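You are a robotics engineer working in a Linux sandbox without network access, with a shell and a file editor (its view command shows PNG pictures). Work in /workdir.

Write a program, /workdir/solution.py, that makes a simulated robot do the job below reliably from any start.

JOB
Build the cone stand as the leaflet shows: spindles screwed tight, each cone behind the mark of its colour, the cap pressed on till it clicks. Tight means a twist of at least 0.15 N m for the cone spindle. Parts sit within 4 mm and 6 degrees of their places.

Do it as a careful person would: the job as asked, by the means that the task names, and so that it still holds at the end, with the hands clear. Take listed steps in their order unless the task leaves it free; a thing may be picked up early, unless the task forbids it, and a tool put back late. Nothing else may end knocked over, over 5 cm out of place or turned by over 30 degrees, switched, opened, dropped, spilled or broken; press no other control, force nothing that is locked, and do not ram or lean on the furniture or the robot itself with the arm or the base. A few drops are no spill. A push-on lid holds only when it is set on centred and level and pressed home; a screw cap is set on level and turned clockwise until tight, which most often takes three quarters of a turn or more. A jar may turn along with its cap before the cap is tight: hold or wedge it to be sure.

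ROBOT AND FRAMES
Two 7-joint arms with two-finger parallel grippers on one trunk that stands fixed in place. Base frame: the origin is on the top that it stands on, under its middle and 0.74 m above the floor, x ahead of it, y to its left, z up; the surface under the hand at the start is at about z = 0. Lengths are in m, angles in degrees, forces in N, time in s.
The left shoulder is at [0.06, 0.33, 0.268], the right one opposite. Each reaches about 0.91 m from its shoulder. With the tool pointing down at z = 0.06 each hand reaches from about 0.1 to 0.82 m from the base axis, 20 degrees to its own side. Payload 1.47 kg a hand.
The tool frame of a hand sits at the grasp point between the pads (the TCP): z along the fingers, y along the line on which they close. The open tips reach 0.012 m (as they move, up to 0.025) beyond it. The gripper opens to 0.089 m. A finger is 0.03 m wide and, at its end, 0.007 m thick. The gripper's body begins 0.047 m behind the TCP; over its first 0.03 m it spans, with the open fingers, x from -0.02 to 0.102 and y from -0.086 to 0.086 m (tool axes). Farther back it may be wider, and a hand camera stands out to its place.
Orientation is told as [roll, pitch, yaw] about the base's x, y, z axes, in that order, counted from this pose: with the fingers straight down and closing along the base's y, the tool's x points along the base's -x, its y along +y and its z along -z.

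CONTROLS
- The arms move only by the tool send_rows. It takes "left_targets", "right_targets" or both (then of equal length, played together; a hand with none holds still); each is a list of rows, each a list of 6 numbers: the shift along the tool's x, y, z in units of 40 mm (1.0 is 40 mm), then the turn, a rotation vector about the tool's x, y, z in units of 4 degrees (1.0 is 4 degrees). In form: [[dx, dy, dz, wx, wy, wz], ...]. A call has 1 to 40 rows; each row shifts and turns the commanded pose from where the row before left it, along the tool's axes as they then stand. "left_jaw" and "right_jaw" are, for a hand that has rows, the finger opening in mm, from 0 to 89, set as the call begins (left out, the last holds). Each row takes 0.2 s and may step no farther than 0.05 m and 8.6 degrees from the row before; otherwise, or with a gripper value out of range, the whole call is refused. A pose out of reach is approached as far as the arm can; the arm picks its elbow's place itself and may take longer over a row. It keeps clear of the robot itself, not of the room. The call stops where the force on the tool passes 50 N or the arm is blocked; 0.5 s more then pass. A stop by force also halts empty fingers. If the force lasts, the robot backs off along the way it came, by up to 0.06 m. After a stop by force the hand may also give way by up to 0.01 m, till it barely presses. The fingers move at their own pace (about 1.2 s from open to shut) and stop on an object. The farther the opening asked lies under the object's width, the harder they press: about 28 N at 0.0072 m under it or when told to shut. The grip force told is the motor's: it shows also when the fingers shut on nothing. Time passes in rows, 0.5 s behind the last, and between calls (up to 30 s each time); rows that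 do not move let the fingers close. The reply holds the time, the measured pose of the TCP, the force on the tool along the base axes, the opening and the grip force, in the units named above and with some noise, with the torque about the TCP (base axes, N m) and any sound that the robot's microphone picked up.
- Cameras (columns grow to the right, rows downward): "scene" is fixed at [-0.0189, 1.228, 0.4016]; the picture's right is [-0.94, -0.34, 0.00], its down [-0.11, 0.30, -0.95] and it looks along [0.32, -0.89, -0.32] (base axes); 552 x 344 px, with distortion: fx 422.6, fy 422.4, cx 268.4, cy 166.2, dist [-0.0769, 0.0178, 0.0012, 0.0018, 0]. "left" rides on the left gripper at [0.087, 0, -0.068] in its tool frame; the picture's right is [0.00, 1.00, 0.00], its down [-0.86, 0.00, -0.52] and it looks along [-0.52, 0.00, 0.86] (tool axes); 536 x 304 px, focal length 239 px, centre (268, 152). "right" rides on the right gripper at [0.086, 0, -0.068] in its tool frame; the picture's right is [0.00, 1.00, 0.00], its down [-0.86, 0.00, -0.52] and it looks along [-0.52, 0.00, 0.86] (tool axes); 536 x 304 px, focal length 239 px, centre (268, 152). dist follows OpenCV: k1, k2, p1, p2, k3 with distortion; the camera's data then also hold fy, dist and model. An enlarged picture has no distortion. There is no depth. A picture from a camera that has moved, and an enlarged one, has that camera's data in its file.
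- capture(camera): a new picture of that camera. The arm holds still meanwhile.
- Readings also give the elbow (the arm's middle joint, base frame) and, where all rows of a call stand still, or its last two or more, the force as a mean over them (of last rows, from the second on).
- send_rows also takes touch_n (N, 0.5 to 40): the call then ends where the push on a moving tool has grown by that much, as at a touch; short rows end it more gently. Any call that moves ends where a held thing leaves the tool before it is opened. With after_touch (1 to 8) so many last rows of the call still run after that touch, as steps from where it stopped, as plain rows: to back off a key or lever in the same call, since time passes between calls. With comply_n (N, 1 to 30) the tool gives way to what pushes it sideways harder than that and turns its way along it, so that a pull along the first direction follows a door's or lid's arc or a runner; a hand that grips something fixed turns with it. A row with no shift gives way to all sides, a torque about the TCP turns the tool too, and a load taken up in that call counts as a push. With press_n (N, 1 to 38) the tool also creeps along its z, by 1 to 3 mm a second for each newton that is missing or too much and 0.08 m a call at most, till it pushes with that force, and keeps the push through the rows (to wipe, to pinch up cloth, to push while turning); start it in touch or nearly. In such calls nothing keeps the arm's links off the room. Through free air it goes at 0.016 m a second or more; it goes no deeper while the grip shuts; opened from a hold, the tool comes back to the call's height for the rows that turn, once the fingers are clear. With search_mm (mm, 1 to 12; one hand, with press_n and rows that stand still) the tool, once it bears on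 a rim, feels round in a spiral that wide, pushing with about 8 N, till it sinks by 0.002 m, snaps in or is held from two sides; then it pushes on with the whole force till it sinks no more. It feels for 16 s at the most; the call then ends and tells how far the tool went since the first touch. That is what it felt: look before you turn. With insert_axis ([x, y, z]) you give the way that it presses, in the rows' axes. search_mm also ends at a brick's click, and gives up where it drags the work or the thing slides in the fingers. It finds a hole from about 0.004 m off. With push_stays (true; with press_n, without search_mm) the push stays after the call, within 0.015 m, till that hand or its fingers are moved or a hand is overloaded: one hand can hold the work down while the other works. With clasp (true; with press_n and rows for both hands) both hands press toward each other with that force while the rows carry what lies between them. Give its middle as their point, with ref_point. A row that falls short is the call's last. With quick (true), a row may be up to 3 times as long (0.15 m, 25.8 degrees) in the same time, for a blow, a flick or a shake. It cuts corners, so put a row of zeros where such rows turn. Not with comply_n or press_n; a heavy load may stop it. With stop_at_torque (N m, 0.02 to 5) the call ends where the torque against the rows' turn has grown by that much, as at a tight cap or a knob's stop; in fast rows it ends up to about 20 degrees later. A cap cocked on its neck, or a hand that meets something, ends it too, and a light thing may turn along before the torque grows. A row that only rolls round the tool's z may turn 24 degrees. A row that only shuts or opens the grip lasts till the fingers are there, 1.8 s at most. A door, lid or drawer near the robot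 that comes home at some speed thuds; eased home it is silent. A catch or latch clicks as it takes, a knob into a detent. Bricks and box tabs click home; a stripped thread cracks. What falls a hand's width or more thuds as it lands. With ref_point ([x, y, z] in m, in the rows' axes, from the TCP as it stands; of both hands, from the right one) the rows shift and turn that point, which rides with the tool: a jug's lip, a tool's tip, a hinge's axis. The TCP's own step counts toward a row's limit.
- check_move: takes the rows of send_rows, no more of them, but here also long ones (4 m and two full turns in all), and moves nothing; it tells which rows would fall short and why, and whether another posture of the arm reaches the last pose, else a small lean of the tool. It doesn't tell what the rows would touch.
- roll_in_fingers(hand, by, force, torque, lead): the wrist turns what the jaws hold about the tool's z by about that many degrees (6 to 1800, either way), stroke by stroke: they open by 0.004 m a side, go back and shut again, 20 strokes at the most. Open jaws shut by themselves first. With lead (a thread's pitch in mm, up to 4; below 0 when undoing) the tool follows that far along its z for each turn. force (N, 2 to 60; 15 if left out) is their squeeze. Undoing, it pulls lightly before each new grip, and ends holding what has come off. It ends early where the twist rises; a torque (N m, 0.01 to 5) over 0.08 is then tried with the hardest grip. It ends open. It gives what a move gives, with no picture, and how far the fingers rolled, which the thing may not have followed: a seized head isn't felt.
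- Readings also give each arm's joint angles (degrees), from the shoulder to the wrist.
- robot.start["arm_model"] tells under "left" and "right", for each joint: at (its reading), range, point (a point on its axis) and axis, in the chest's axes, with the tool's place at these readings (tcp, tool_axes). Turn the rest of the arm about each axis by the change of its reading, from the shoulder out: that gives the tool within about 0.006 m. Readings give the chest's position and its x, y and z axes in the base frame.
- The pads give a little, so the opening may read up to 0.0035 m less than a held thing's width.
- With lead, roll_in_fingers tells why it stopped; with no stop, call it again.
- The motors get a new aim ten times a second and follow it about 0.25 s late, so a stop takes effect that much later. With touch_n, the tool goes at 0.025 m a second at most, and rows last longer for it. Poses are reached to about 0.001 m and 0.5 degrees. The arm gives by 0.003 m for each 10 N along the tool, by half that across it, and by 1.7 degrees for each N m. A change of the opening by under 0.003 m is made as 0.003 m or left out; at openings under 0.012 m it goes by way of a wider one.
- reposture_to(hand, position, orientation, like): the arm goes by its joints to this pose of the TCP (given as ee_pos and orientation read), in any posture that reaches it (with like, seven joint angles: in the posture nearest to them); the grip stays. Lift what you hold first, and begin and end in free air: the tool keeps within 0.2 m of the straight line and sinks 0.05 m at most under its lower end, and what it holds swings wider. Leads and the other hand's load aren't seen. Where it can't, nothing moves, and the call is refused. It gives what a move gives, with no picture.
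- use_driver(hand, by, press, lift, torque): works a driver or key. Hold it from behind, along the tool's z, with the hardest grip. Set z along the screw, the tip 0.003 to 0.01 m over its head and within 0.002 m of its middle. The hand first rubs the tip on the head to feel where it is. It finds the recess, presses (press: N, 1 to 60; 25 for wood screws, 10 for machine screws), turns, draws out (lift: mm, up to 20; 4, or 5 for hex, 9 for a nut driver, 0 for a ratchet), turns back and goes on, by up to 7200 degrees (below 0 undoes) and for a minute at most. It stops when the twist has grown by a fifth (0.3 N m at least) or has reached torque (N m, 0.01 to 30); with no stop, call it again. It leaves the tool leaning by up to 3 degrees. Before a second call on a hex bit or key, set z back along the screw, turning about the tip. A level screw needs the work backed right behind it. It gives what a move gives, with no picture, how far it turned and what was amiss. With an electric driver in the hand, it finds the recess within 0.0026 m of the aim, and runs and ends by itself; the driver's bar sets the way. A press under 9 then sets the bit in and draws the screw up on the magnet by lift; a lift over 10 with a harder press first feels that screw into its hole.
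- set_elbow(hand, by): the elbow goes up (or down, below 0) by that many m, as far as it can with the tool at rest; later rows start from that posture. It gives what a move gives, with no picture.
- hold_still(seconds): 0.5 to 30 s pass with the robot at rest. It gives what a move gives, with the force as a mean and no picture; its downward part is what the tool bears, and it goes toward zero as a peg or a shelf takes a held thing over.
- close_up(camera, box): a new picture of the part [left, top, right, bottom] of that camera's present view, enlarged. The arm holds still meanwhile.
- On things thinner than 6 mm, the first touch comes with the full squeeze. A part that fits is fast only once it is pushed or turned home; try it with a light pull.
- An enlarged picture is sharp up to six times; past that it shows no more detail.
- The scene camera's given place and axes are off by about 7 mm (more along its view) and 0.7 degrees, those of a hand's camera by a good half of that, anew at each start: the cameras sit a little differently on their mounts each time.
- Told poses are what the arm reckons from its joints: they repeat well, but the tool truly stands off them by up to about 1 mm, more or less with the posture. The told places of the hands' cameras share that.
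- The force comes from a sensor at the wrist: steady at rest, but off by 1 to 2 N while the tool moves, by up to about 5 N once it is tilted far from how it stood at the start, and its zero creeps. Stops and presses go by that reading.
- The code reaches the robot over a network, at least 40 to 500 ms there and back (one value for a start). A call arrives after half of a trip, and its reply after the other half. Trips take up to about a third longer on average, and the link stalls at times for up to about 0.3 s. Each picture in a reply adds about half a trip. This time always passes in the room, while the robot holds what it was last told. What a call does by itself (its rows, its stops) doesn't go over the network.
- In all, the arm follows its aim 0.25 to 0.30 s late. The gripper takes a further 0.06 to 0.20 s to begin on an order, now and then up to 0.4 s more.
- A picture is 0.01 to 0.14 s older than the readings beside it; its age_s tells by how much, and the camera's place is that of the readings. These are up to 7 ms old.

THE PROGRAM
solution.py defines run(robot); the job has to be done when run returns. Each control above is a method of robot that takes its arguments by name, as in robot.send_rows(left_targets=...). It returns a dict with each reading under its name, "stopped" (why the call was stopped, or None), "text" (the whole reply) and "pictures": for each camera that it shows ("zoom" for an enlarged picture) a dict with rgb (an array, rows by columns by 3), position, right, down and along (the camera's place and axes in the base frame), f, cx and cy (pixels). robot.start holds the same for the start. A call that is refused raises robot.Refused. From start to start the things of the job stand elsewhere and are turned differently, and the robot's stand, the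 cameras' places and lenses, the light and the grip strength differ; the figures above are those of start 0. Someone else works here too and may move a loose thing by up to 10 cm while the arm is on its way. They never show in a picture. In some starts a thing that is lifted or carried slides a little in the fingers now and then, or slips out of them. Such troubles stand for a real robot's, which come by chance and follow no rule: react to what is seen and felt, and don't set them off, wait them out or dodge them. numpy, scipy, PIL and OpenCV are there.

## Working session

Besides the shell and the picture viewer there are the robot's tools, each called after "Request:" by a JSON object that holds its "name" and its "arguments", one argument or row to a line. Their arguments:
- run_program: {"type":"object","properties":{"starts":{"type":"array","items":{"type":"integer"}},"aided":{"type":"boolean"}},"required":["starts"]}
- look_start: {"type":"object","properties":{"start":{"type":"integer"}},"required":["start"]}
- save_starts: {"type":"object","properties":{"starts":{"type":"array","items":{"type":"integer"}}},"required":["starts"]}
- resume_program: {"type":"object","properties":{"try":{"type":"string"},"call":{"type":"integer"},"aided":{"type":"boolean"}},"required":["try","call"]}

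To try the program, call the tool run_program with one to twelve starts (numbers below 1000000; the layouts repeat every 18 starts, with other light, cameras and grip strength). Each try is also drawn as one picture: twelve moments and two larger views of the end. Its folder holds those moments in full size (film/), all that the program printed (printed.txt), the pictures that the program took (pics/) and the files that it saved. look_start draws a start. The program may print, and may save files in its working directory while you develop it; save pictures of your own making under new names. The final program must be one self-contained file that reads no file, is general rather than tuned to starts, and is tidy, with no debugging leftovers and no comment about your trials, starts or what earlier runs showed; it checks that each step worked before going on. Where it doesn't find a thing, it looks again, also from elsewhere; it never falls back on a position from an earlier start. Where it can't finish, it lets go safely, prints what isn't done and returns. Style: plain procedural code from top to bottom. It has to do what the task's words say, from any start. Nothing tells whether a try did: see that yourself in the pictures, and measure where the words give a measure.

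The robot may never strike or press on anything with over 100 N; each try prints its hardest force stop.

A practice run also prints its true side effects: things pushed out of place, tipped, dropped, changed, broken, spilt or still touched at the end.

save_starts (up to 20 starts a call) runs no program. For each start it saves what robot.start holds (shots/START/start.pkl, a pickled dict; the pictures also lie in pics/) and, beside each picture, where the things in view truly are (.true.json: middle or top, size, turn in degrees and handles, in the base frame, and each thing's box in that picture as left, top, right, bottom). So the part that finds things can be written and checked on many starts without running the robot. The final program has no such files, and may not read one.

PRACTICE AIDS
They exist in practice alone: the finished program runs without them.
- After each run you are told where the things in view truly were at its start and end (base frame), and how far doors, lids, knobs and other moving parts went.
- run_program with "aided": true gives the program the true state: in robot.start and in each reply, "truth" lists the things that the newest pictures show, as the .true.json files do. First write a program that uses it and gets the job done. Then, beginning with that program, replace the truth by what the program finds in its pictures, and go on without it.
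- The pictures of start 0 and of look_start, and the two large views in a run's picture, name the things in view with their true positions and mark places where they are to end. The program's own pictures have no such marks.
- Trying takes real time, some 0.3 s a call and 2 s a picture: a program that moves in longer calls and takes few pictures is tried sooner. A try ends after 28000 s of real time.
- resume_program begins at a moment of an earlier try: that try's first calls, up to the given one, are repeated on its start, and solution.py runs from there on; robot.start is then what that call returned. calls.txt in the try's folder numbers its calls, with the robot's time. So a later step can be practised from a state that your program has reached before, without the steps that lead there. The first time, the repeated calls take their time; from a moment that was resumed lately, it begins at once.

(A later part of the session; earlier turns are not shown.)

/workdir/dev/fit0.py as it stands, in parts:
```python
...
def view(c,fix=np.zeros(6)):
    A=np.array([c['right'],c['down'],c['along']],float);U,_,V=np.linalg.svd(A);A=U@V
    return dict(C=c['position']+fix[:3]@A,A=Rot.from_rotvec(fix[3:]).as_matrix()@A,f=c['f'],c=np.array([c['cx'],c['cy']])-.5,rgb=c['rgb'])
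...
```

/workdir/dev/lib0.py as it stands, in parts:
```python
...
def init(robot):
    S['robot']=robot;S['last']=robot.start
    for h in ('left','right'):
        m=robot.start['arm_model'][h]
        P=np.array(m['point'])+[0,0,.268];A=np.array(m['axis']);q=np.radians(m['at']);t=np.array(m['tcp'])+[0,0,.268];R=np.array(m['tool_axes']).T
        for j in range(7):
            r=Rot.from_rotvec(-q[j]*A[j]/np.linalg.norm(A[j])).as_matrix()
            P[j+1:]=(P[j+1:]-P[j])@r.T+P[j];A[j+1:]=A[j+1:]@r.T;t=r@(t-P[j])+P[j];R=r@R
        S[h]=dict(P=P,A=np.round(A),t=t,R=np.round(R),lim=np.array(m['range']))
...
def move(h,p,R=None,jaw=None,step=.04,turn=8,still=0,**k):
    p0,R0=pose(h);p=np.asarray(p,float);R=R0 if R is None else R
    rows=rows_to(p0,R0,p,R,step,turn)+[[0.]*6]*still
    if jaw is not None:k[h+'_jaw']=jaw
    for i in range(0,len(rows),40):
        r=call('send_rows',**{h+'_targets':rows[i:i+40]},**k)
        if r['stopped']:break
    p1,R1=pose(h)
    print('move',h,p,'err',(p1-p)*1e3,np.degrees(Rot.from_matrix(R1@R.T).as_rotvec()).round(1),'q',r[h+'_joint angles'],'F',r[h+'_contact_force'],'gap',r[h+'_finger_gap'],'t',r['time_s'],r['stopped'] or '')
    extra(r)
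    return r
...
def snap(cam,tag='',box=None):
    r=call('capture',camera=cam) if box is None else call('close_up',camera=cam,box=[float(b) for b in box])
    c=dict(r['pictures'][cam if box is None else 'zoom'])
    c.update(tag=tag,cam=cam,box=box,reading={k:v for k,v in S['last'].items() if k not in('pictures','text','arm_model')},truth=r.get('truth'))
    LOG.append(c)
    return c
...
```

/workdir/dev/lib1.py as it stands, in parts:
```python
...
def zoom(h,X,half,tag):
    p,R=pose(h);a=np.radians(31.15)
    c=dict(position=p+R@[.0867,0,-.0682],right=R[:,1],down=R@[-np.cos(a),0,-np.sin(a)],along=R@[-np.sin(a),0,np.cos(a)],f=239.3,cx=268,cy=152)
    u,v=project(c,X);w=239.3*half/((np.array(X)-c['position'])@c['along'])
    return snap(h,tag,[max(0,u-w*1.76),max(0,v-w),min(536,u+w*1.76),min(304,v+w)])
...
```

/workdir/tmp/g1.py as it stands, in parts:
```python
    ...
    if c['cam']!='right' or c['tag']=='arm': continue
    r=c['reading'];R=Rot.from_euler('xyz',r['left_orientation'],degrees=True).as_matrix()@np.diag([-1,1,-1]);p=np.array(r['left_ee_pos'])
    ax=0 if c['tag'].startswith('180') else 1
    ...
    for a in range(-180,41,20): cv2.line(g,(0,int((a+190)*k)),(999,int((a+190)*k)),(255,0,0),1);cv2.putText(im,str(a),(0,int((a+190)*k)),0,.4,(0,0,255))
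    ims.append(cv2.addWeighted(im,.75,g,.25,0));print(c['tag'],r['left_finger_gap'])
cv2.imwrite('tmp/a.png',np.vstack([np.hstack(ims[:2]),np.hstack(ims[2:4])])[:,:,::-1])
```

View /workdir/tmp/a.png

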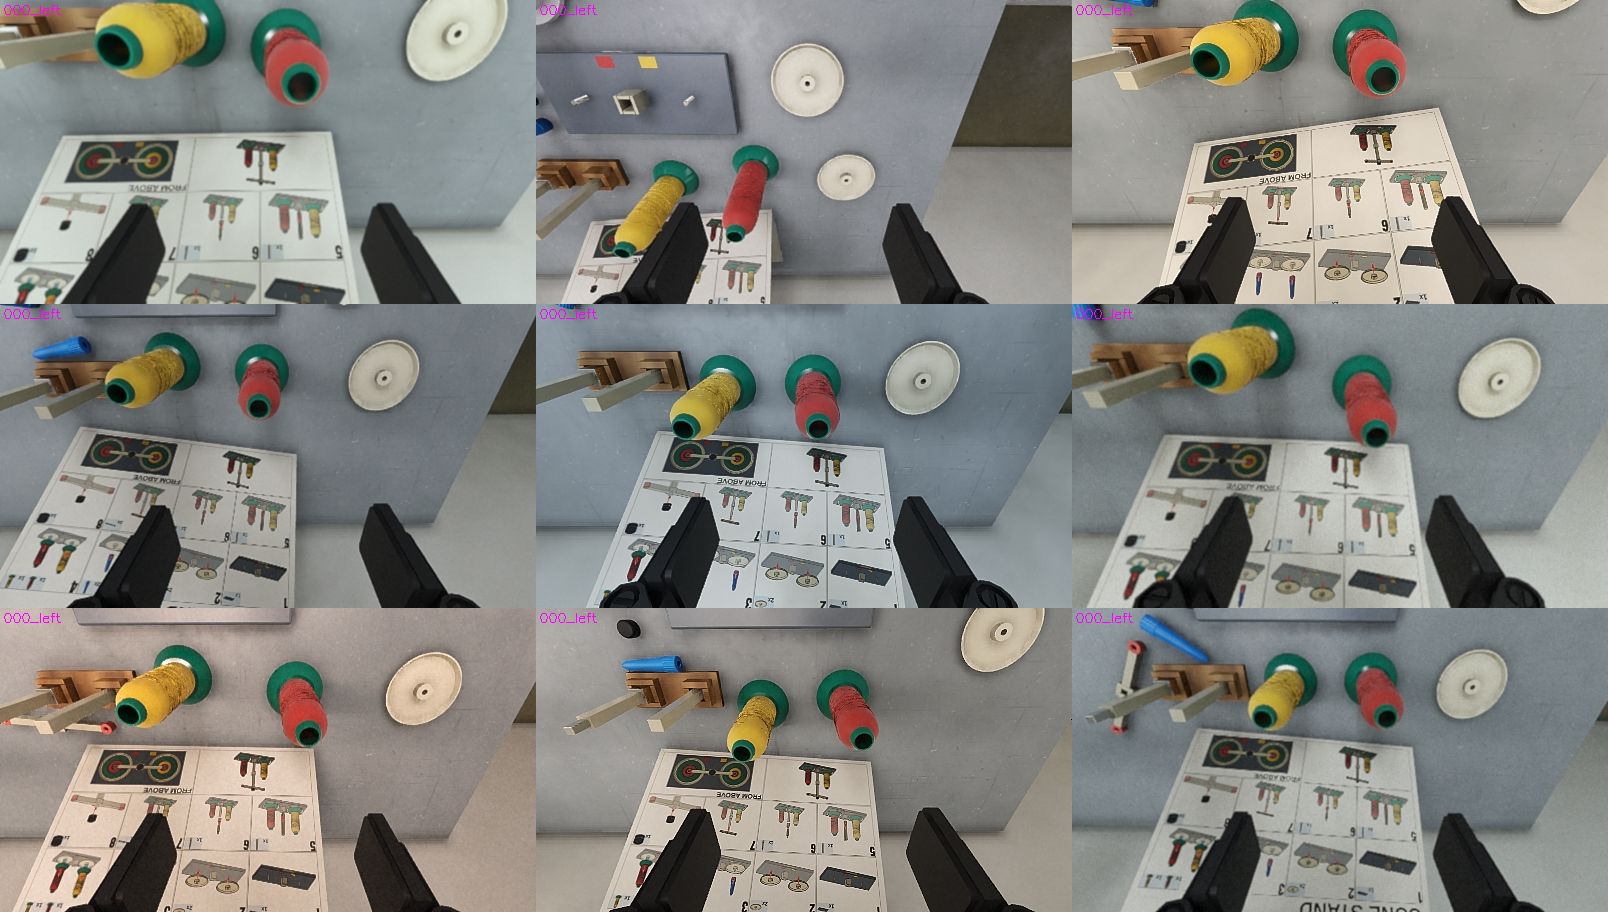

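```bash
mkdir -p /workdir/src; cd /workdir; cat > src/10_shapes.py <<'E'
"""Builds the cone stand in the leaflet's order.

Every thing is a pose and a few convex pieces. The same pieces are laid over the hand cameras'
pictures to measure where the thing is, and are used to keep the hands clear of it.
Poses are 4 x 4 matrices in the base frame, in metres; angles are in degrees.
"""
import itertools
from types import SimpleNamespace

import cv2
import numpy as np
from numpy.linalg import inv, norm
from scipy.spatial import ConvexHull
from scipy.spatial.transform import Rotation

HANDS = ("left", "right")
state = SimpleNamespace()


class Failed(Exception):
    """A step cannot be done."""


# ---------------------------------------------------------------- poses

DOWN = np.diag([-1.0, 1.0, -1.0, 1.0])


def shift(x=0.0, y=0.0, z=0.0):
    pose = np.eye(4)
    pose[:3, 3] = x, y, z
    return pose


def turn(x=0.0, y=0.0, z=0.0):
    pose = np.eye(4)
    pose[:3, :3] = Rotation.from_rotvec([x, y, z], degrees=True).as_matrix()
    return pose


def apply(pose, points):
    return np.asarray(points) @ pose[:3, :3].T + pose[:3, 3]


def rotation_vector(pose):
    return Rotation.from_matrix(pose[:3, :3]).as_rotvec(degrees=True)


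def heading(vector):
    return np.degrees(np.arctan2(vector[1], vector[0]))


def wrapped(angle):
    return (angle + 180) % 360 - 180


def lean(pose):
    """How far the pose's z axis is from upright."""
    return np.degrees(np.arccos(np.clip(pose[2, 2], -1, 1)))


def apart(a, b):
    return norm(a[:3, 3] - b[:3, 3])


def raised(pose, by):
    return shift(z=by) @ pose


def level(pose):
    """The frame at the pose's origin with the base's axes."""
    return shift(*pose[:3, 3])


# ---------------------------------------------------------------- shapes (in mm)

# A tone is the mix of red, green and blue in which a piece is brighter than what lies round it.
LIGHT, DARK = (0.34, 0.33, 0.33), (-0.34, -0.33, -0.33)
WARM, BLUE = (1.0, 0.0, -1.0), (-0.8, 0.0, 0.8)
CREAM = (1.0, 0.3, -0.9)
RED, YELLOW, GREEN = (1.0, -0.7, -0.3), (0.5, 0.5, -1.0), (-1.0, 0.7, 0.3)


def block(length, width, bottom, top, x=0, y=0):
    return np.array([[x + a * length / 2, y + b * width / 2, z]
                     for a in (-1, 1) for b in (-1, 1) for z in {bottom, top}], float)


def lathe(*profile, x=0, y=0):
    angles = np.linspace(0, 2 * np.pi, 36, endpoint=False)
    return np.array([[x + r * np.cos(a), y + r * np.sin(a), z] for r, z in profile for a in angles])


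def piece(points, tone=None, solid=True):
    """A convex piece. Its outline is looked for if it has a tone; if solid it hides and blocks."""
    points = np.asarray(points, float) / 1000
    planes = np.unique(ConvexHull(points).equations.round(7), axis=0) if solid else None
    return SimpleNamespace(points=points, tone=tone, planes=planes)


def face(points, tone):
    return piece(points, tone, solid=False)


def cone_shape(tone):
    return [piece(lathe((45.7, 0), (45.7, 5), (30, 26)), GREEN),
            piece(lathe((26, 26), (26, 136), (23.7, 153), (13.8, 165)), tone),
            piece(lathe((13.4, 165), (13.4, 175)), GREEN)]


STUD_X, MARK_X, MARK_Y, SLAB_TOP, STUD_TOP, SOCKET_TOP = 85, 32, -55, 18, 42, 52
SHAPES = {
    "base": [piece(block(300, 136, 0, SLAB_TOP)),
             face(block(24, 16, SLAB_TOP, SLAB_TOP, -MARK_X, MARK_Y), WARM),
             face(block(24, 16, SLAB_TOP, SLAB_TOP, MARK_X, MARK_Y), WARM),
             piece(block(28, 28, SLAB_TOP, SOCKET_TOP), WARM),
             face(block(28, 28, SOCKET_TOP, SOCKET_TOP), LIGHT),
             piece(lathe((4, SLAB_TOP), (4, STUD_TOP - 1), (3, STUD_TOP), x=-STUD_X), LIGHT),
             piece(lathe((4, SLAB_TOP), (4, STUD_TOP - 1), (3, STUD_TOP), x=STUD_X), LIGHT)],
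    "rack": [piece(block(150, 60, 0, 12), WARM),
             piece(block(40, 40, 12, 35, -45)),
             piece(block(44, 44, 12, 30, 45))],
    "dish": [piece(lathe((55, 0), (57.7, 3))),
             face(lathe((55, 0), (57.7, 9)), CREAM),
             piece(lathe((12, 3), (12, 14))),
             face(lathe((4.5, 14)), DARK)],
    "spindle": [piece(lathe((12, 0), (12, 20)), BLUE),
                piece(lathe((11, 20), (7.6, 85.5), (2.8, 95)), BLUE)],
    "red cone": cone_shape(RED),
    "yellow cone": cone_shape(YELLOW),
    "lower pole": [piece(block(16, 16, 0, 150), CREAM),
                   face(block(15.4, 15.4, 150, 150), LIGHT)],
    "upper pole": [piece(block(24, 24, 0, 30)),
                   piece(block(16, 16, 30, 140), CREAM),
                   piece(block(10, 10, 140, 164)),
                   face(block(9.3, 9.3, 164, 164), LIGHT)],
    "bar": [piece(block(24, 24, 0, 16), CREAM),
            face(block(10.6, 10.6, 16, 16), DARK),
            piece(block(64, 12, 0, 12, -44), CREAM),
            piece(block(64, 12, 0, 12, 44), CREAM),
            piece(lathe((9.5, 0), (9.5, 14), x=-85), RED),
            piece(lathe((9.5, 0), (9.5, 14), x=85), RED)],
    "cap": [piece(lathe((12.5, 0), (12.5, 18)), DARK)],
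}


def new_thing(kind, pose):
    return SimpleNamespace(kind=kind, pose=pose, pieces=SHAPES[kind], placed=False)


def corners(thing):
    return np.vstack([p.points for p in thing.pieces])


def middle(thing):
    points = corners(thing)
    return apply(thing.pose, (points.min(0) + points.max(0)) / 2)


def top(thing):
    return apply(thing.pose, corners(thing))[:, 2].max()


def placed_planes(planes, pose):
    normals = planes[:, :3] @ pose[:3, :3].T
    return np.c_[normals, planes[:, 3] - normals @ pose[:3, 3]]


E
cat > src/20_arm.py <<'E'
# ---------------------------------------------------------------- the arms' build

def act(control, **arguments):
    reply = getattr(state.robot, control)(**arguments)
    if "left_ee_pos" in reply:
        state.reading = reply
    return reply


def tcp(hand):
    pose = shift(*state.reading[hand + "_ee_pos"])
    pose[:3, :3] = Rotation.from_euler("xyz", state.reading[hand + "_orientation"], degrees=True).as_matrix()
    return pose @ DOWN


def joints(hand):
    return np.array(state.reading[hand + "_joint angles"], float)


def gap(hand):
    return state.reading[hand + "_finger_gap"]


def force(hand):
    return np.array(state.reading[hand + "_contact_force"], float)


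def other(hand):
    return HANDS[1 - HANDS.index(hand)]


def straight_arm(model, chest):
    """The arm's joint points, axes and tool with all joints at zero."""
    points, axes = np.array(model["point"]) + chest, np.array(model["axis"], float)
    tool = shift(*(np.array(model["tcp"]) + chest))
    tool[:3, :3] = np.array(model["tool_axes"]).T
    for j, angle in enumerate(model["at"]):
        back = shift(*points[j]) @ turn(*(-angle * axes[j] / norm(axes[j]))) @ shift(*-points[j])
        points[j + 1:] = apply(back, points[j + 1:])
        axes[j + 1:] = axes[j + 1:] @ back[:3, :3].T
        tool = back @ tool
    return SimpleNamespace(points=points, signs=axes.round().sum(1), tip=tool[:3, 3], tool=tool[:3, :3].round(),
                           limits=np.array(model["range"], float), shoulder=points[1])


def about(axis, angles):
    """Rotation matrices about x, y or z (0, 1, 2), one for each angle in radians."""
    i, j = (axis + 1) % 3, (axis + 2) % 3
    matrices = np.tile(np.eye(3), (len(angles), 1, 1))
    matrices[:, i, i] = matrices[:, j, j] = np.cos(angles)
    matrices[:, j, i], matrices[:, i, j] = np.sin(angles), -np.sin(angles)
    return matrices


def forward(hand, postures):
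    """The joint points and the tool's pose for each row of joint angles."""
    arm = state.arms[hand]
    angles = np.radians(np.atleast_2d(postures) * arm.signs)
    rotation, points = np.eye(3), [np.tile(arm.points[0], (len(angles), 1))]
    for j, link in enumerate(np.diff(np.vstack([arm.points, arm.tip]), axis=0)):
        rotation = rotation @ about(1 if j % 2 else 2, angles[:, j])
        points.append(points[-1] + rotation @ link)
    poses = np.tile(np.eye(4), (len(angles), 1, 1))
    poses[:, :3, :3], poses[:, :3, 3] = rotation @ arm.tool, points[-1]
    return np.stack(points, 1), poses


def postures(hand, pose):
    """All joint angles that reach the pose, with the last joint taken in small steps."""
    arm = state.arms[hand]
    points, flange = arm.points, pose[:3, :3] @ arm.tool.T
    q7 = np.radians(np.arange(-168, 168.1, 1.5))
    frame6 = flange @ about(2, -q7)
    reach = pose[:3, 3] - flange @ (arm.tip - points[6]) - frame6 @ (points[6] - points[5]) - points[0]
    upper, fore = points[3] - points[0], points[5] - points[3]
    length = norm(reach, axis=1)
    bend = (length ** 2 - upper @ upper - fore @ fore) / (2 * norm(upper) * norm(fore))
    q4 = np.arccos(np.clip(bend, -1, 1)) + np.arctan2(upper[0], upper[2]) - np.arctan2(fore[0], fore[2])
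    elbow = about(1, q4)
    line0 = upper + elbow @ fore
    line0 /= norm(line0, axis=1, keepdims=True)
    side0 = np.cross([0, 1, 0], line0)
    line = reach / length[:, None]
    along = (frame6[:, :, 1] * line).sum(1)
    across = frame6[:, :, 1] - along[:, None] * line
    cosine = -(elbow[:, :, 2] * line0).sum(1) * along / (
        (elbow[:, :, 2] * side0).sum(1) * norm(across, axis=1) + 1e-12)
    across /= norm(across, axis=1, keepdims=True) + 1e-12
    exists = (np.abs(bend) < 1) & (np.abs(cosine) < 1)
    found = []
    for swivel in (1, -1):
        sine = swivel * np.sqrt(np.clip(1 - cosine ** 2, 0, 1))
        side = cosine[:, None] * across + sine[:, None] * np.cross(line, across)
        frame3 = (np.stack([line, side, np.cross(line, side)], 2)
                  @ np.stack([line0, side0, np.cross(line0, side0)], 1))
        wrist = (frame3 @ elbow).transpose(0, 2, 1) @ frame6
        q5, q6 = np.arctan2(-wrist[:, 0, 1], wrist[:, 1, 1]), np.arctan2(-wrist[:, 2, 0], wrist[:, 2, 2])
        for sign in (1, -1):
            q1 = np.arctan2(sign * frame3[:, 1, 2], sign * frame3[:, 0, 2])
            q2 = sign * np.arccos(np.clip(frame3[:, 2, 2], -1, 1))
            q3 = np.arctan2(sign * frame3[:, 2, 1], -sign * frame3[:, 2, 0])
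            found.append(np.stack([q1, q2, q3, q4, q5, q6, q7], 1)[exists])
    found = np.degrees(np.vstack(found)) * arm.signs
    return found[((found > arm.limits[:, 0] + 3) & (found < arm.limits[:, 1] - 3)).all(1)]


def awkwardness(angles):
    """Zero with the elbow up and every joint well within its range."""
    q1, q2, q3, q4, q5, q6, q7 = np.moveaxis(angles, -1, 0)
    return ((np.abs(q3) + np.abs(q5)) / 60 + np.maximum(q4 - 172, 0) / 4 + np.maximum(15 - q4, 0) / 10
            + np.maximum(np.abs(q7) - 120, 0) / 30 + np.maximum(np.abs(q1) - 140, 0) / 20
            + np.maximum(np.abs(q2) - 95, 0) / 10 + np.maximum(15 - q6, 0) / 15)


def posture(hand, pose, near=None):
    """The least awkward joint angles for the pose, or those close to `near`; None if out of reach."""
    found = postures(hand, pose)
    if not len(found):
        return None
    cost = awkwardness(found)
    if near is not None:
        cost = cost + norm(found - near, axis=1) / 20
    return found[cost.argmin()]


# ---------------------------------------------------------------- clearance

def finger_tip(opening):
    """How far the fingertips reach beyond the TCP."""
    return np.sqrt(0.055 ** 2 - (opening / 2 - 0.0089) ** 2) - 0.030


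def balls(xs, ys, zs, radius):
    return np.array([[x, y, z, radius] for x in xs for y in ys for z in zs], float) / 1000


HAND_BODY = np.vstack([
    balls([4], [-26, 0, 26], [-72, -98, -125], 29), balls([0], [0], [-150, -190, -230], 48),
    balls([-44], [-6, 6], [-91, -107], 17), balls([90], [0], [-82], 20),
    balls([42], [0], [-116], 12), balls([58], [0], [-105], 11), balls([73], [0], [-94], 11)])


def hand_balls(opening):
    """The hand as balls (x, y, z, radius) in the tool frame."""
    half, tip = opening * 500, finger_tip(opening) * 1000
    knuckle = np.interp(half, [0, 16, 44.5], [51, 66, 86]), np.interp(half, [0, 16, 44.5], [-38, -45, -67])
    finger = [balls([-11.5, -4, 4, 11.5], [half + 3.5], tip - np.array([3.5, 11, 19, 27, 35]), 3.6),
              balls([0], [half + 6], tip - np.array([16, 28]), 8)]
    for part in np.linspace(0, 1, 4):
        y, z = (1 - part) * np.array([half + 12, tip - 45]) + part * (np.array(knuckle) - [11, 4])
        finger.append(balls([-6, 6], [y], [z], 12))
    finger = np.vstack(finger)
    return np.vstack([finger, finger * [1, -1, 1, 1], HAND_BODY])


def moved_balls(poses, local):
    poses = np.reshape(poses, (-1, 4, 4))
    centres = local[:, :3] @ poses[:, :3, :3].transpose(0, 2, 1) + poses[:, None, :3, 3]
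    return np.c_[centres.reshape(-1, 3), np.tile(local[:, 3], len(poses))]


def arm_balls(hand, angles):
    """Balls along the upper arm and the forearm, for each row of joint angles."""
    points = forward(hand, angles)[0]
    centres = [(1 - part) * points[:, a] + part * points[:, b]
               for a, b in ((1, 3), (3, 5)) for part in (0.2, 0.4, 0.6, 0.8, 1)]
    return np.c_[np.vstack(centres), np.full(len(points) * len(centres), 0.055)]


def robot_balls(hand):
    return np.vstack([moved_balls(tcp(hand), hand_balls(gap(hand))), arm_balls(hand, joints(hand))])


COLUMN = [piece(lathe((64, 0), (64, 12))), piece(lathe((50, 0), (50, 200))),
          piece(lathe((50, 170), (72, 230), (72, 300), (50, 330)))]
MAST = [piece(lathe((48, 0), (48, 120))), piece(lathe((40, 0), (40, 700), x=-20))]


def fixtures():
    return [SimpleNamespace(pose=shift(*arm.shoulder[:2]), pieces=COLUMN) for arm in state.arms.values()] + [
        SimpleNamespace(pose=np.eye(4), pieces=MAST)]


def solids(things):
    """For each solid piece: its planes, and the two corners of the box round it."""
    found = []
    for thing in things:
        for part in thing.pieces:
            if part.planes is not None:
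                points = apply(thing.pose, part.points)
                found.append((placed_planes(part.planes, thing.pose), points.min(0), points.max(0)))
    return found


def clearance(spheres, obstacles, enough=0.05):
    """The least distance between the balls and the obstacles, told up to `enough`."""
    least, centres, radii = enough, spheres[:, :3], spheres[:, 3]
    low, high = centres - radii[:, None] - enough, centres + radii[:, None] + enough
    for planes, bottom, ceiling in obstacles:
        near = ((high > bottom) & (low < ceiling)).all(1)
        if near.any():
            beyond = (centres[near] @ planes[:, :3].T + planes[:, 3]).max(1)
            boxed = norm(np.maximum(0, np.maximum(bottom - centres[near], centres[near] - ceiling)), axis=1)
            least = min(least, (np.maximum(beyond, np.where(boxed > 0, boxed, -1)) - radii[near]).min())
    return least


def ball_clearance(first, second):
    return (norm(first[:, None, :3] - second[:, :3], axis=2) - first[:, None, 3] - second[:, 3]).min()


def line_of(start, end, step=0.012):
    """Poses from start to end, on a straight line and with an even turn."""
    twist = rotation_vector(inv(start) @ end)
    count = int(max(1, np.ceil(apart(start, end) / step), np.ceil(norm(twist) / 8)))
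    return [shift(*(end[:3, 3] - start[:3, 3]) * part) @ start @ turn(*twist * part)
            for part in np.linspace(0, 1, count + 1)]


E
```

```text
(no output)
```

```bash
cd /workdir; cat > src/30_move.py <<'E'
# ---------------------------------------------------------------- moving

STILL = [0.0] * 6
TABLE = SimpleNamespace(pose=np.eye(4), pieces=[piece(block(4000, 4000, -500, 0))])


def rows_along(poses):
    steps = [inv(a) @ b for a, b in zip(poses, poses[1:])]
    return [np.r_[step[:3, 3] / 0.04, rotation_vector(step) / 4].tolist() for step in steps]


def send(hand, rows, jaw=None, **options):
    """Plays the rows and returns the last reply."""
    if jaw is not None:
        options[hand + "_jaw"] = float(np.clip(jaw * 1000, 0, 89))
    for first in range(0, len(rows), 40):
        reply = act("send_rows", **{hand + "_targets": rows[first:first + 40]}, **options)
        if reply["stopped"]:
            break
    check_load(hand)
    return reply


def move(hand, goal, step=0.04, settle=0, **options):
    """Goes in a straight line."""
    return send(hand, rows_along(line_of(tcp(hand), goal, step)) + [STILL] * settle, **options)


def move_freely(hand, goal, **options):
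    """Goes in a straight line on which nothing should be met."""
    reply = move(hand, goal, **options)
    if reply["stopped"] or apart(tcp(hand), goal) > 0.008:
        raise Failed("the %s hand did not get where it should (%s)" % (hand, reply["stopped"] or "out of reach"))


def can_move(hand, *goals):
    poses = [tcp(hand)]
    for goal in goals:
        poses += line_of(poses[-1], goal, 0.03)[1:]
    return "every row is in reach" in act("check_move", **{hand + "_targets": rows_along(poses)[:40]})["text"]


def set_jaw(hand, opening):
    if abs(gap(hand) - opening) > 0.003:
        send(hand, [STILL], jaw=opening)


def check_load(hand):
    """Keeps a held thing's pose with the hand, and notices if it has left the fingers."""
    load = state.loads[hand]
    if load:
        load.thing.pose = tcp(hand) @ inv(load.grasp)
        if gap(hand) < load.width - 0.006:
            state.loads[hand] = None
            load.thing.lost = True
            raise Failed("the %s slipped out of the fingers" % load.thing.kind)


def standing_things():
    held = [load.thing for load in state.loads.values() if load]
    return [thing for thing in state.things if not thing.lost and not any(thing is h for h in held)]


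def path_clearance(hand, angles, poses):
    """The least room round the hand, its load and the arm on a way."""
    body = hand_balls(gap(hand))
    load = state.loads[hand]
    if load:
        points = apply(inv(load.grasp), corners(load.thing)[::3])
        body = np.vstack([body, np.c_[points, np.full(len(points), 0.003)]])
    body = moved_balls(poses, body)
    links = arm_balls(hand, angles)
    room = solids(standing_things() + [TABLE])
    return min(clearance(np.vstack([body, links]), room), clearance(body, solids(fixtures())) + 0.015,
               ball_clearance(np.vstack([body[::7], links]), robot_balls(other(hand))[::3]) - 0.02)


def travel(hand, goal, angles=None):
    """Takes the hand to a pose in free air, over whatever stands between."""
    angles = posture(hand, goal) if angles is None else angles
    if angles is None:
        raise Failed("a pose is out of the %s hand's reach" % hand)
    start = tcp(hand)
    if np.abs(angles - joints(hand)).max() < 25 and apart(start, goal) < 0.1:
        if path_clearance(hand, [joints(hand), angles], line_of(start, goal)) > 0.008:
            return move_freely(hand, goal)
    for height in np.arange(min(start[2, 3], goal[2, 3]), 0.56, 0.025):
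        start, now = tcp(hand), joints(hand)
        first, last = (raised(pose, max(0, height - pose[2, 3])) for pose in (start, goal))
        ends = now if height <= start[2, 3] else posture(hand, first, now), posture(hand, last, angles)
        if ends[0] is None or ends[1] is None:
            continue
        way = np.linspace(*ends, int(np.abs(ends[1] - ends[0]).max() / 3) + 2)
        if path_clearance(hand, way, forward(hand, way)[1]) < 0.03:
            continue
        if apart(first, start) > 0.002:
            move_freely(hand, first)
        orientation = Rotation.from_matrix((last @ DOWN)[:3, :3]).as_euler("xyz", degrees=True)
        try:
            reply = act("reposture_to", hand=hand, position=last[:3, 3].tolist(),
                        orientation=orientation.tolist(), like=ends[1].tolist())
        except state.robot.Refused:
            continue
        check_load(hand)
        if reply["stopped"]:
            raise Failed("the %s arm was stopped on its way (%s)" % (hand, reply["stopped"]))
        return move_freely(hand, goal)
    raise Failed("no clear way for the %s hand" % hand)


E
cat > src/40_vision.py <<'E'
# ---------------------------------------------------------------- measuring in pictures

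def mount_of(hand, picture):
    """The camera's told pose in the tool frame."""
    pose = shift(*picture["position"])
    pose[:3, :3] = Rotation.from_matrix(np.array([picture[k] for k in ("right", "down", "along")]).T).as_matrix()
    return inv(tcp(hand)) @ pose


def new_view(hand, picture):
    rgb = np.asarray(picture["rgb"], np.float32)
    return SimpleNamespace(hand=hand, tool=tcp(hand), f=picture["f"], rgb=rgb, size=np.array(rgb.shape[1::-1]),
                           centre=np.array([picture["cx"], picture["cy"]]) - 0.5,
                           smooth=cv2.GaussianBlur(rgb, (0, 0), 0.8),
                           robot=np.vstack([robot_balls(h) for h in HANDS]))


def blank_view(hand, tool):
    """What the whole picture would cover with the tool at this pose."""
    lens = state.lenses[hand]
    return SimpleNamespace(hand=hand, tool=tool, f=lens.f, size=lens.size, centre=lens.centre,
                           robot=moved_balls(tool, hand_balls(gap(hand))))


def camera(view):
    return view.tool @ state.mounts[view.hand]


def project(view, points):
    local = apply(inv(camera(view)), points)
    return view.centre + view.f * local[..., :2] / np.maximum(local[..., 2:], 0.005)


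def on_level(view, pixels, height):
    """Where the rays of these pixels meet a level plane."""
    pixels, eye = np.asarray(pixels, float), camera(view)
    rays = np.concatenate([(pixels - view.centre) / view.f, np.ones(pixels.shape[:-1] + (1,))], -1) @ eye[:3, :3].T
    return eye[:3, 3] + rays * (height - eye[2, 3]) / np.minimum(rays[..., 2:], -1e-3)


def inside(view, pixels, margin=4):
    return ((pixels > margin) & (pixels < view.size - 1 - margin)).all(-1)


def take(hand, points=None, margin=0.012):
    """A new picture: the whole one, or one enlarged round these points."""
    if points is None:
        return new_view(hand, act("capture", camera=hand)["pictures"][hand])
    whole = blank_view(hand, tcp(hand))
    pixels = np.clip(project(whole, points), 0, whole.size)
    border = margin * whole.f / norm(np.mean(points, 0) - camera(whole)[:3, 3])
    share = np.clip(((np.ptp(pixels, axis=0) + 2 * border) / whole.size).max(), 1 / 6, 1)
    corner = np.clip((pixels.min(0) + pixels.max(0) - share * whole.size) / 2, 0, (1 - share) * whole.size)
    box = np.r_[corner, corner + share * whole.size].round(2).tolist()
    return new_view(hand, act("close_up", camera=hand, box=box)["pictures"]["zoom"])


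def hidden(view, points, thing):
    """Which of these points of the thing lie behind the robot or behind a solid piece."""
    eye = camera(view)[:3, 3]
    lengths = norm(points - eye, axis=1)
    rays = (points - eye) / lengths[:, None]
    spheres = view.robot[norm(view.robot[:, :3] - eye, axis=1) > view.robot[:, 3] + 0.02]
    depth = np.clip(rays @ (spheres[:, :3] - eye).T, 0, lengths[:, None])
    squares = ((spheres[:, :3] - eye) ** 2).sum(1) - 2 * depth * (rays @ (spheres[:, :3] - eye).T) + depth ** 2
    covered = (squares < (spheres[:, 3] + 0.002) ** 2).any(1)
    others = [t for t in state.things if t is not thing and not t.lost] + fixtures()
    for owners, swell, short in (([thing], -0.0004, 0), (others, 0.0012, 0.004)):
        for planes, _, _ in solids(owners):
            start = planes[:, :3] @ eye + planes[:, 3] - swell
            slope = rays @ planes[:, :3].T + 1e-12
            crossing = -start / slope
            covered |= (np.where(slope < 0, crossing, 0).max(1)
                        < np.minimum(np.where(slope > 0, crossing, 9).min(1), lengths - short))
    return covered


def outline(thing, view):
    """Points on the thing's outlines that the view shows, their outward normals and their tones."""
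    found = [np.zeros((0, 8))]
    for part in thing.pieces:
        world = apply(thing.pose, part.points)
        if part.tone is None or apply(inv(camera(view)), world)[:, 2].min() < 0.01:
            continue
        pixels = project(view, world)
        ring = cv2.convexHull(pixels.astype(np.float32), returnPoints=False)[:, 0]
        ring = np.r_[ring, ring[0]]
        sides = np.diff(pixels[ring], axis=0)
        walked = np.r_[0, np.cumsum(norm(sides, axis=1) + 1e-6)]
        count = int(np.clip(walked[-1] / 5, 12, 90))
        at = (np.arange(count) + 0.5) * walked[-1] / count
        side = np.searchsorted(walked, at) - 1
        part_way = ((at - walked[side]) / np.diff(walked)[side])[:, None]
        points = (1 - part_way) * part.points[ring[side]] + part_way * part.points[ring[side + 1]]
        normals = sides[side, ::-1] * [1, -1] / np.diff(walked)[side, None]
        found.append(np.c_[points, normals, np.tile(part.tone, (count, 1))])
    found = np.vstack(found)
    world = apply(thing.pose, found[:, :3])
    shown = inside(view, project(view, world))
    shown[shown] = ~hidden(view, world[shown], thing)
    return SimpleNamespace(points=found[shown, :3], normals=found[shown, 3:5], tones=found[shown, 5:],
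                           share=shown.sum() / max(len(shown), 1))


def nudge(frame, amounts):
    """A small motion (shifts in m, turns in degrees) about the frame's origin and axes."""
    return frame @ shift(*amounts[:3]) @ turn(*amounts[3:]) @ inv(frame)


def slide(thing, view, frame, span):
    """Moves the thing, within the span, to where its outlines best lie on the picture's edges."""
    seen = outline(thing, view)
    if len(seen.points) < 8:
        return
    some = slice(None, None, len(seen.points) // 130 + 1)
    local = apply(inv(frame) @ thing.pose, seen.points[some])
    free = np.flatnonzero(span)
    steps = 33 if len(free) < 3 else 15
    units = np.zeros((steps ** len(free), 6))
    units[:, free] = list(itertools.product(np.linspace(-1, 1, steps), repeat=len(free)))
    trials = units * span
    pixels = project(view, apply(frame, local + trials[:, None, :3] + np.cross(np.radians(trials[:, None, 3:]), local)))
    x, y = np.moveaxis(np.clip(pixels.round().astype(int), 0, view.size - 1), -1, 0)
    blur = max(0.8, max(span[:3]) / steps * view.f / norm(middle(thing) - camera(view)[:3, 3]))
    dy, dx = np.gradient(cv2.GaussianBlur(view.rgb, (0, 0), blur), axis=(0, 1))
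    score = -0.03 * (units ** 2).sum(1) * len(local)
    for tone in np.unique(seen.tones[some], axis=0):
        own = (seen.tones[some] == tone).all(1)
        slope = np.stack([dx @ tone, dy @ tone], -1)
        slope /= norm(slope, axis=2, keepdims=True) + 5 / blur
        match = np.maximum(0, -(slope[y[:, own], x[:, own]] * seen.normals[some][own]).sum(2))
        score += (match ** 2 * inside(view, pixels[:, own], 0)).sum(1)
    thing.pose = nudge(frame, trials[score.argmax()]) @ thing.pose


def edges(thing, view, reach):
    """For each outline point, the plane through the camera that holds the nearest fitting edge."""
    seen = outline(thing, view)
    pixel = norm(middle(thing) - camera(view)[:3, 3]) / view.f
    result = SimpleNamespace(view=view, points=seen.points[:0], planes=seen.points[:0], pixel=pixel,
                             misses=np.zeros(0), shown=len(seen.points), share=seen.share)
    if len(seen.points) < 8:
        return result
    radius = int(np.clip(reach / pixel, 3, 30))
    offsets = np.arange(-radius - 1, radius + 2)
    pixels = project(view, apply(thing.pose, seen.points))
    grid = (pixels[:, None] + offsets[:, None] * seen.normals[:, None]).astype(np.float32)
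    values = cv2.remap(view.smooth, grid[..., 0], grid[..., 1], cv2.INTER_LINEAR, borderMode=cv2.BORDER_REPLICATE)
    values = (values * seen.tones[:, None]).sum(2)
    drop = (values[:, :-2] - values[:, 2:]) / 2
    peaks = drop[:, 1:-1] * (drop[:, 1:-1] >= drop[:, :-2]) * (drop[:, 1:-1] >= drop[:, 2:])
    best = (np.sqrt(np.maximum(peaks, 0)) * np.exp(-0.5 * (offsets[2:-2] / radius) ** 2)).argmax(1)
    before, peak, after = (drop[np.arange(len(best)), best + k] for k in range(3))
    misses = offsets[2:-2][best] + np.clip((before - after) / np.minimum(2 * (before + after) - 4 * peak, -1e-6), -1, 1)
    good = (peak > 2) & (peak >= before) & (peak >= after)
    spots = (pixels + misses[:, None] * seen.normals - view.centre) / view.f
    planes = np.c_[seen.normals, -(spots * seen.normals).sum(1)]
    result.points, result.misses = seen.points[good], misses[good]
    result.planes = (planes / norm(planes, axis=1, keepdims=True))[good]
    return result


def solve(thing, prior, sightings, frame, spread, tolerance, mount_spread=(0,) * 6):
    """Sets the thing's pose, and if asked the camera's mount, so that outlines lie on their edges."""
    hand = sightings[0].view.hand
    mount = state.mounts[hand]
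    units = np.tile([1, 1, 1, np.pi / 180, np.pi / 180, np.pi / 180], 2)
    spread = np.r_[spread, mount_spread]
    offset = inv(frame) @ thing.pose @ inv(prior) @ frame
    amounts = np.r_[offset[:3, 3], rotation_vector(offset), np.zeros(6)]
    for _ in range(6):
        normal, wanted = np.eye(12), -np.divide(amounts, spread, out=np.zeros(12), where=spread > 0)
        for sighting in sightings:
            to_camera = inv(camera(sighting.view)) @ frame
            local = apply(inv(frame) @ thing.pose, sighting.points)
            seen, planes = apply(to_camera, local), sighting.planes
            turned = planes @ to_camera[:3, :3]
            misses = (planes * seen).sum(1)
            slopes = np.c_[turned, np.cross(local, turned), -planes, -np.cross(seen, planes)] * units * spread
            noise = max(0.00015, sighting.pixel / 3)
            weights = 10 / (len(misses) + 10) / noise ** 2 / (1 + (misses / max(tolerance, noise)) ** 2)
            normal += slopes.T * weights @ slopes
            wanted -= slopes.T * weights @ misses
        amounts += np.linalg.solve(normal, wanted) * spread
        thing.pose = nudge(frame, amounts[:6]) @ prior
        state.mounts[hand] = mount @ shift(*amounts[6:9]) @ turn(*amounts[9:])


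def match(thing, view, frame, spread, span=None):
    """Fits the thing to the view. The result's `support` is the share of its outline that lies on edges."""
    prior = thing.pose
    if span is not None:
        slide(thing, view, frame, np.array(span, float))
    for reach in (0.003, 0.0015, 0.0008):
        solve(thing, prior, [edges(thing, view, reach)], frame, spread, reach / 4)
    sighting = edges(thing, view, 0.002)
    close = np.abs(sighting.misses) < max(1, 0.0005 / sighting.pixel)
    sighting.support = close.sum() / max(sighting.shown, 20)
    return sighting


E
cat > tmp/t1.py <<'E'
import sys,time,pickle,json,numpy as np
exec(open('src/10_shapes.py').read()+open('src/20_arm.py').read()+open('src/30_move.py').read()+open('src/40_vision.py').read())
np.set_printoptions(precision=4,suppress=True,linewidth=200)
st=pickle.load(open('shots/1/start.pkl','rb'))
state.reading=st;state.arms={h:straight_arm(st['arm_model'][h],st['chest position']) for h in HANDS}
print(state.arms['left'])
for h in HANDS:
    print(forward(h,joints(h))[1][0]-tcp(h))
    t=time.time();Q=postures(h,tcp(h));print(time.time()-t,len(Q),np.abs(forward(h,Q)[1]-tcp(h)).max())
for z in (.03,.06,.09,.11,.125,.14,.2):
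  for yaw in (180,135,90):
    T=shift(.225,.315,z)@turn(z=yaw)@DOWN;q=posture('left',T);print(z,yaw,q if q is None else (q.round(),awkwardness(q).round(2)))
for tl in (-10,-15,-20,-30):
    T=shift(.225,.315,.047)@turn(z=180)@DOWN@turn(y=tl);q=posture('left',T);print(tl,q.round(),awkwardness(q).round(2))
E
python3 tmp/t1.py
```

```text
namespace(points=array([[ 0.06  ,  0.33  ,  0.268 ],
       [ 0.06  ,  0.33  ,  0.268 ],
       [ 0.06  ,  0.33  ,  0.561 ],
       [ 0.1125,  0.33  ,  0.561 ],
       [ 0.035 ,  0.33  ,  0.9035],
       [ 0.035 ,  0.33  ,  0.9035],
       [-0.041 ,  0.33  ,  1.0005]]), signs=array([-1.,  1., -1.,  1., -1.,  1., -1.]), tip=array([-0.0409,  0.3299,  1.1503]), tool=array([[-1., -0., -0.],
       [ 0., -1., -0.],
       [-0., -0.,  1.]]), limits=array([[-175.,  175.],
       [-116.,  118.],
       [-175.,  175.],
       [  -3.,  181.],
       [-175.,  175.],
       [ -95.,  178.],
       [-175.,  175.]]), shoulder=array([0.06 , 0.33 , 0.268]))
[[ 0.     -0.      0.     -0.    ]
 [-0.      0.      0.     -0.0005]
 [-0.      0.      0.      0.0002]
 [ 0.      0.      0.      0.    ]]
0.0008547306060791016 226 5.532377076108985e-05
[[-0.      0.0005  0.0001  0.0001]
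 [ 0.0005 -0.      0.     -0.0002]
 [-0.0001  0.     -0.     -0.0005]
 [ 0.      0.      0.      0.    ]]
0.0005800724029541016 149 0.00011812340148515538
0.03 180 (array([  92.,  -19.,  -70.,  165.,  139.,  -28., -120.]), np.float64(6.38))
0.03 135 (array([ -62.,   -7.,   61.,  161., -165.,  -23.,  120.]), np.float64(6.31))
0.03 90 (array([ -46.,   -4.,   48.,  160., -172.,  -23.,   84.]), np.float64(6.18))
0.06 180 (array([  83.,  -28.,  -60.,  164.,  140.,  -38., -120.]), np.float64(6.86))
0.06 135 (array([ -38.,  -12.,   37.,  160., -165.,  -31.,  120.]), np.float64(6.41))
0.06 90 (array([ -22.,  -10.,   23.,  160., -172.,  -30.,   84.]), np.float64(6.25))
0.09 180 (array([ -49., -112.,   67.,  178.,   68.,  113.,  -46.]), np.float64(5.47))
0.09 135 (array([ -49., -112.,   67.,  178.,   68.,  113.,  -92.]), np.float64(5.47))
0.09 90 (array([  59., -113.,  -67.,  178.,  -68.,  113.,  -33.]), np.float64(5.49))
0.11 180 (array([ 52., -95., -54., 177., -54.,  96.,  50.]), np.float64(3.18))
0.11 135 (array([ 52., -95., -54., 177., -54.,  96.,   4.]), np.float64(3.18))
0.11 90 (array([ 52., -95., -54., 177., -54.,  96., -40.]), np.float64(3.18))
0.125 180 (array([ 53., -94., -49., 176., -50.,  97.,  50.]), np.float64(2.58))
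0.125 135 (array([ 53., -94., -49., 176., -50.,  97.,   4.]), np.float64(2.58))
0.125 90 (array([ 53., -94., -49., 176., -50.,  97., -40.]), np.float64(2.58))
0.14 180 (array([ -2., -72.,   8., 178.,   8.,  74.,  -2.]), np.float64(1.76))
0.14 135 (array([ -2., -72.,   8., 178.,   8.,  74., -46.]), np.float64(1.76))
0.14 90 (array([ -2., -72.,   8., 178.,   8.,  74., -92.]), np.float64(1.76))
0.2 180 (array([  4., -71.,   1., 168.,   1.,  83.,   4.]), np.float64(0.02))
0.2 135 (array([  4., -71.,   1., 168.,   1.,  83., -40.]), np.float64(0.02))
0.2 90 (array([  4., -71.,   1., 168.,   1.,  83., -86.]), np.float64(0.02))
-10 [-54. -94.  81. 173.  74. 102. -48.] 2.79
-15 [  4. -29.  -0. 176.   1.  48.   3.] 0.99
-20 [  5. -23.  -1. 172.   1.  51.   3.] 0.04
-30 [  2. -11.   2. 163.   2.  58.   2.] 0.06
```

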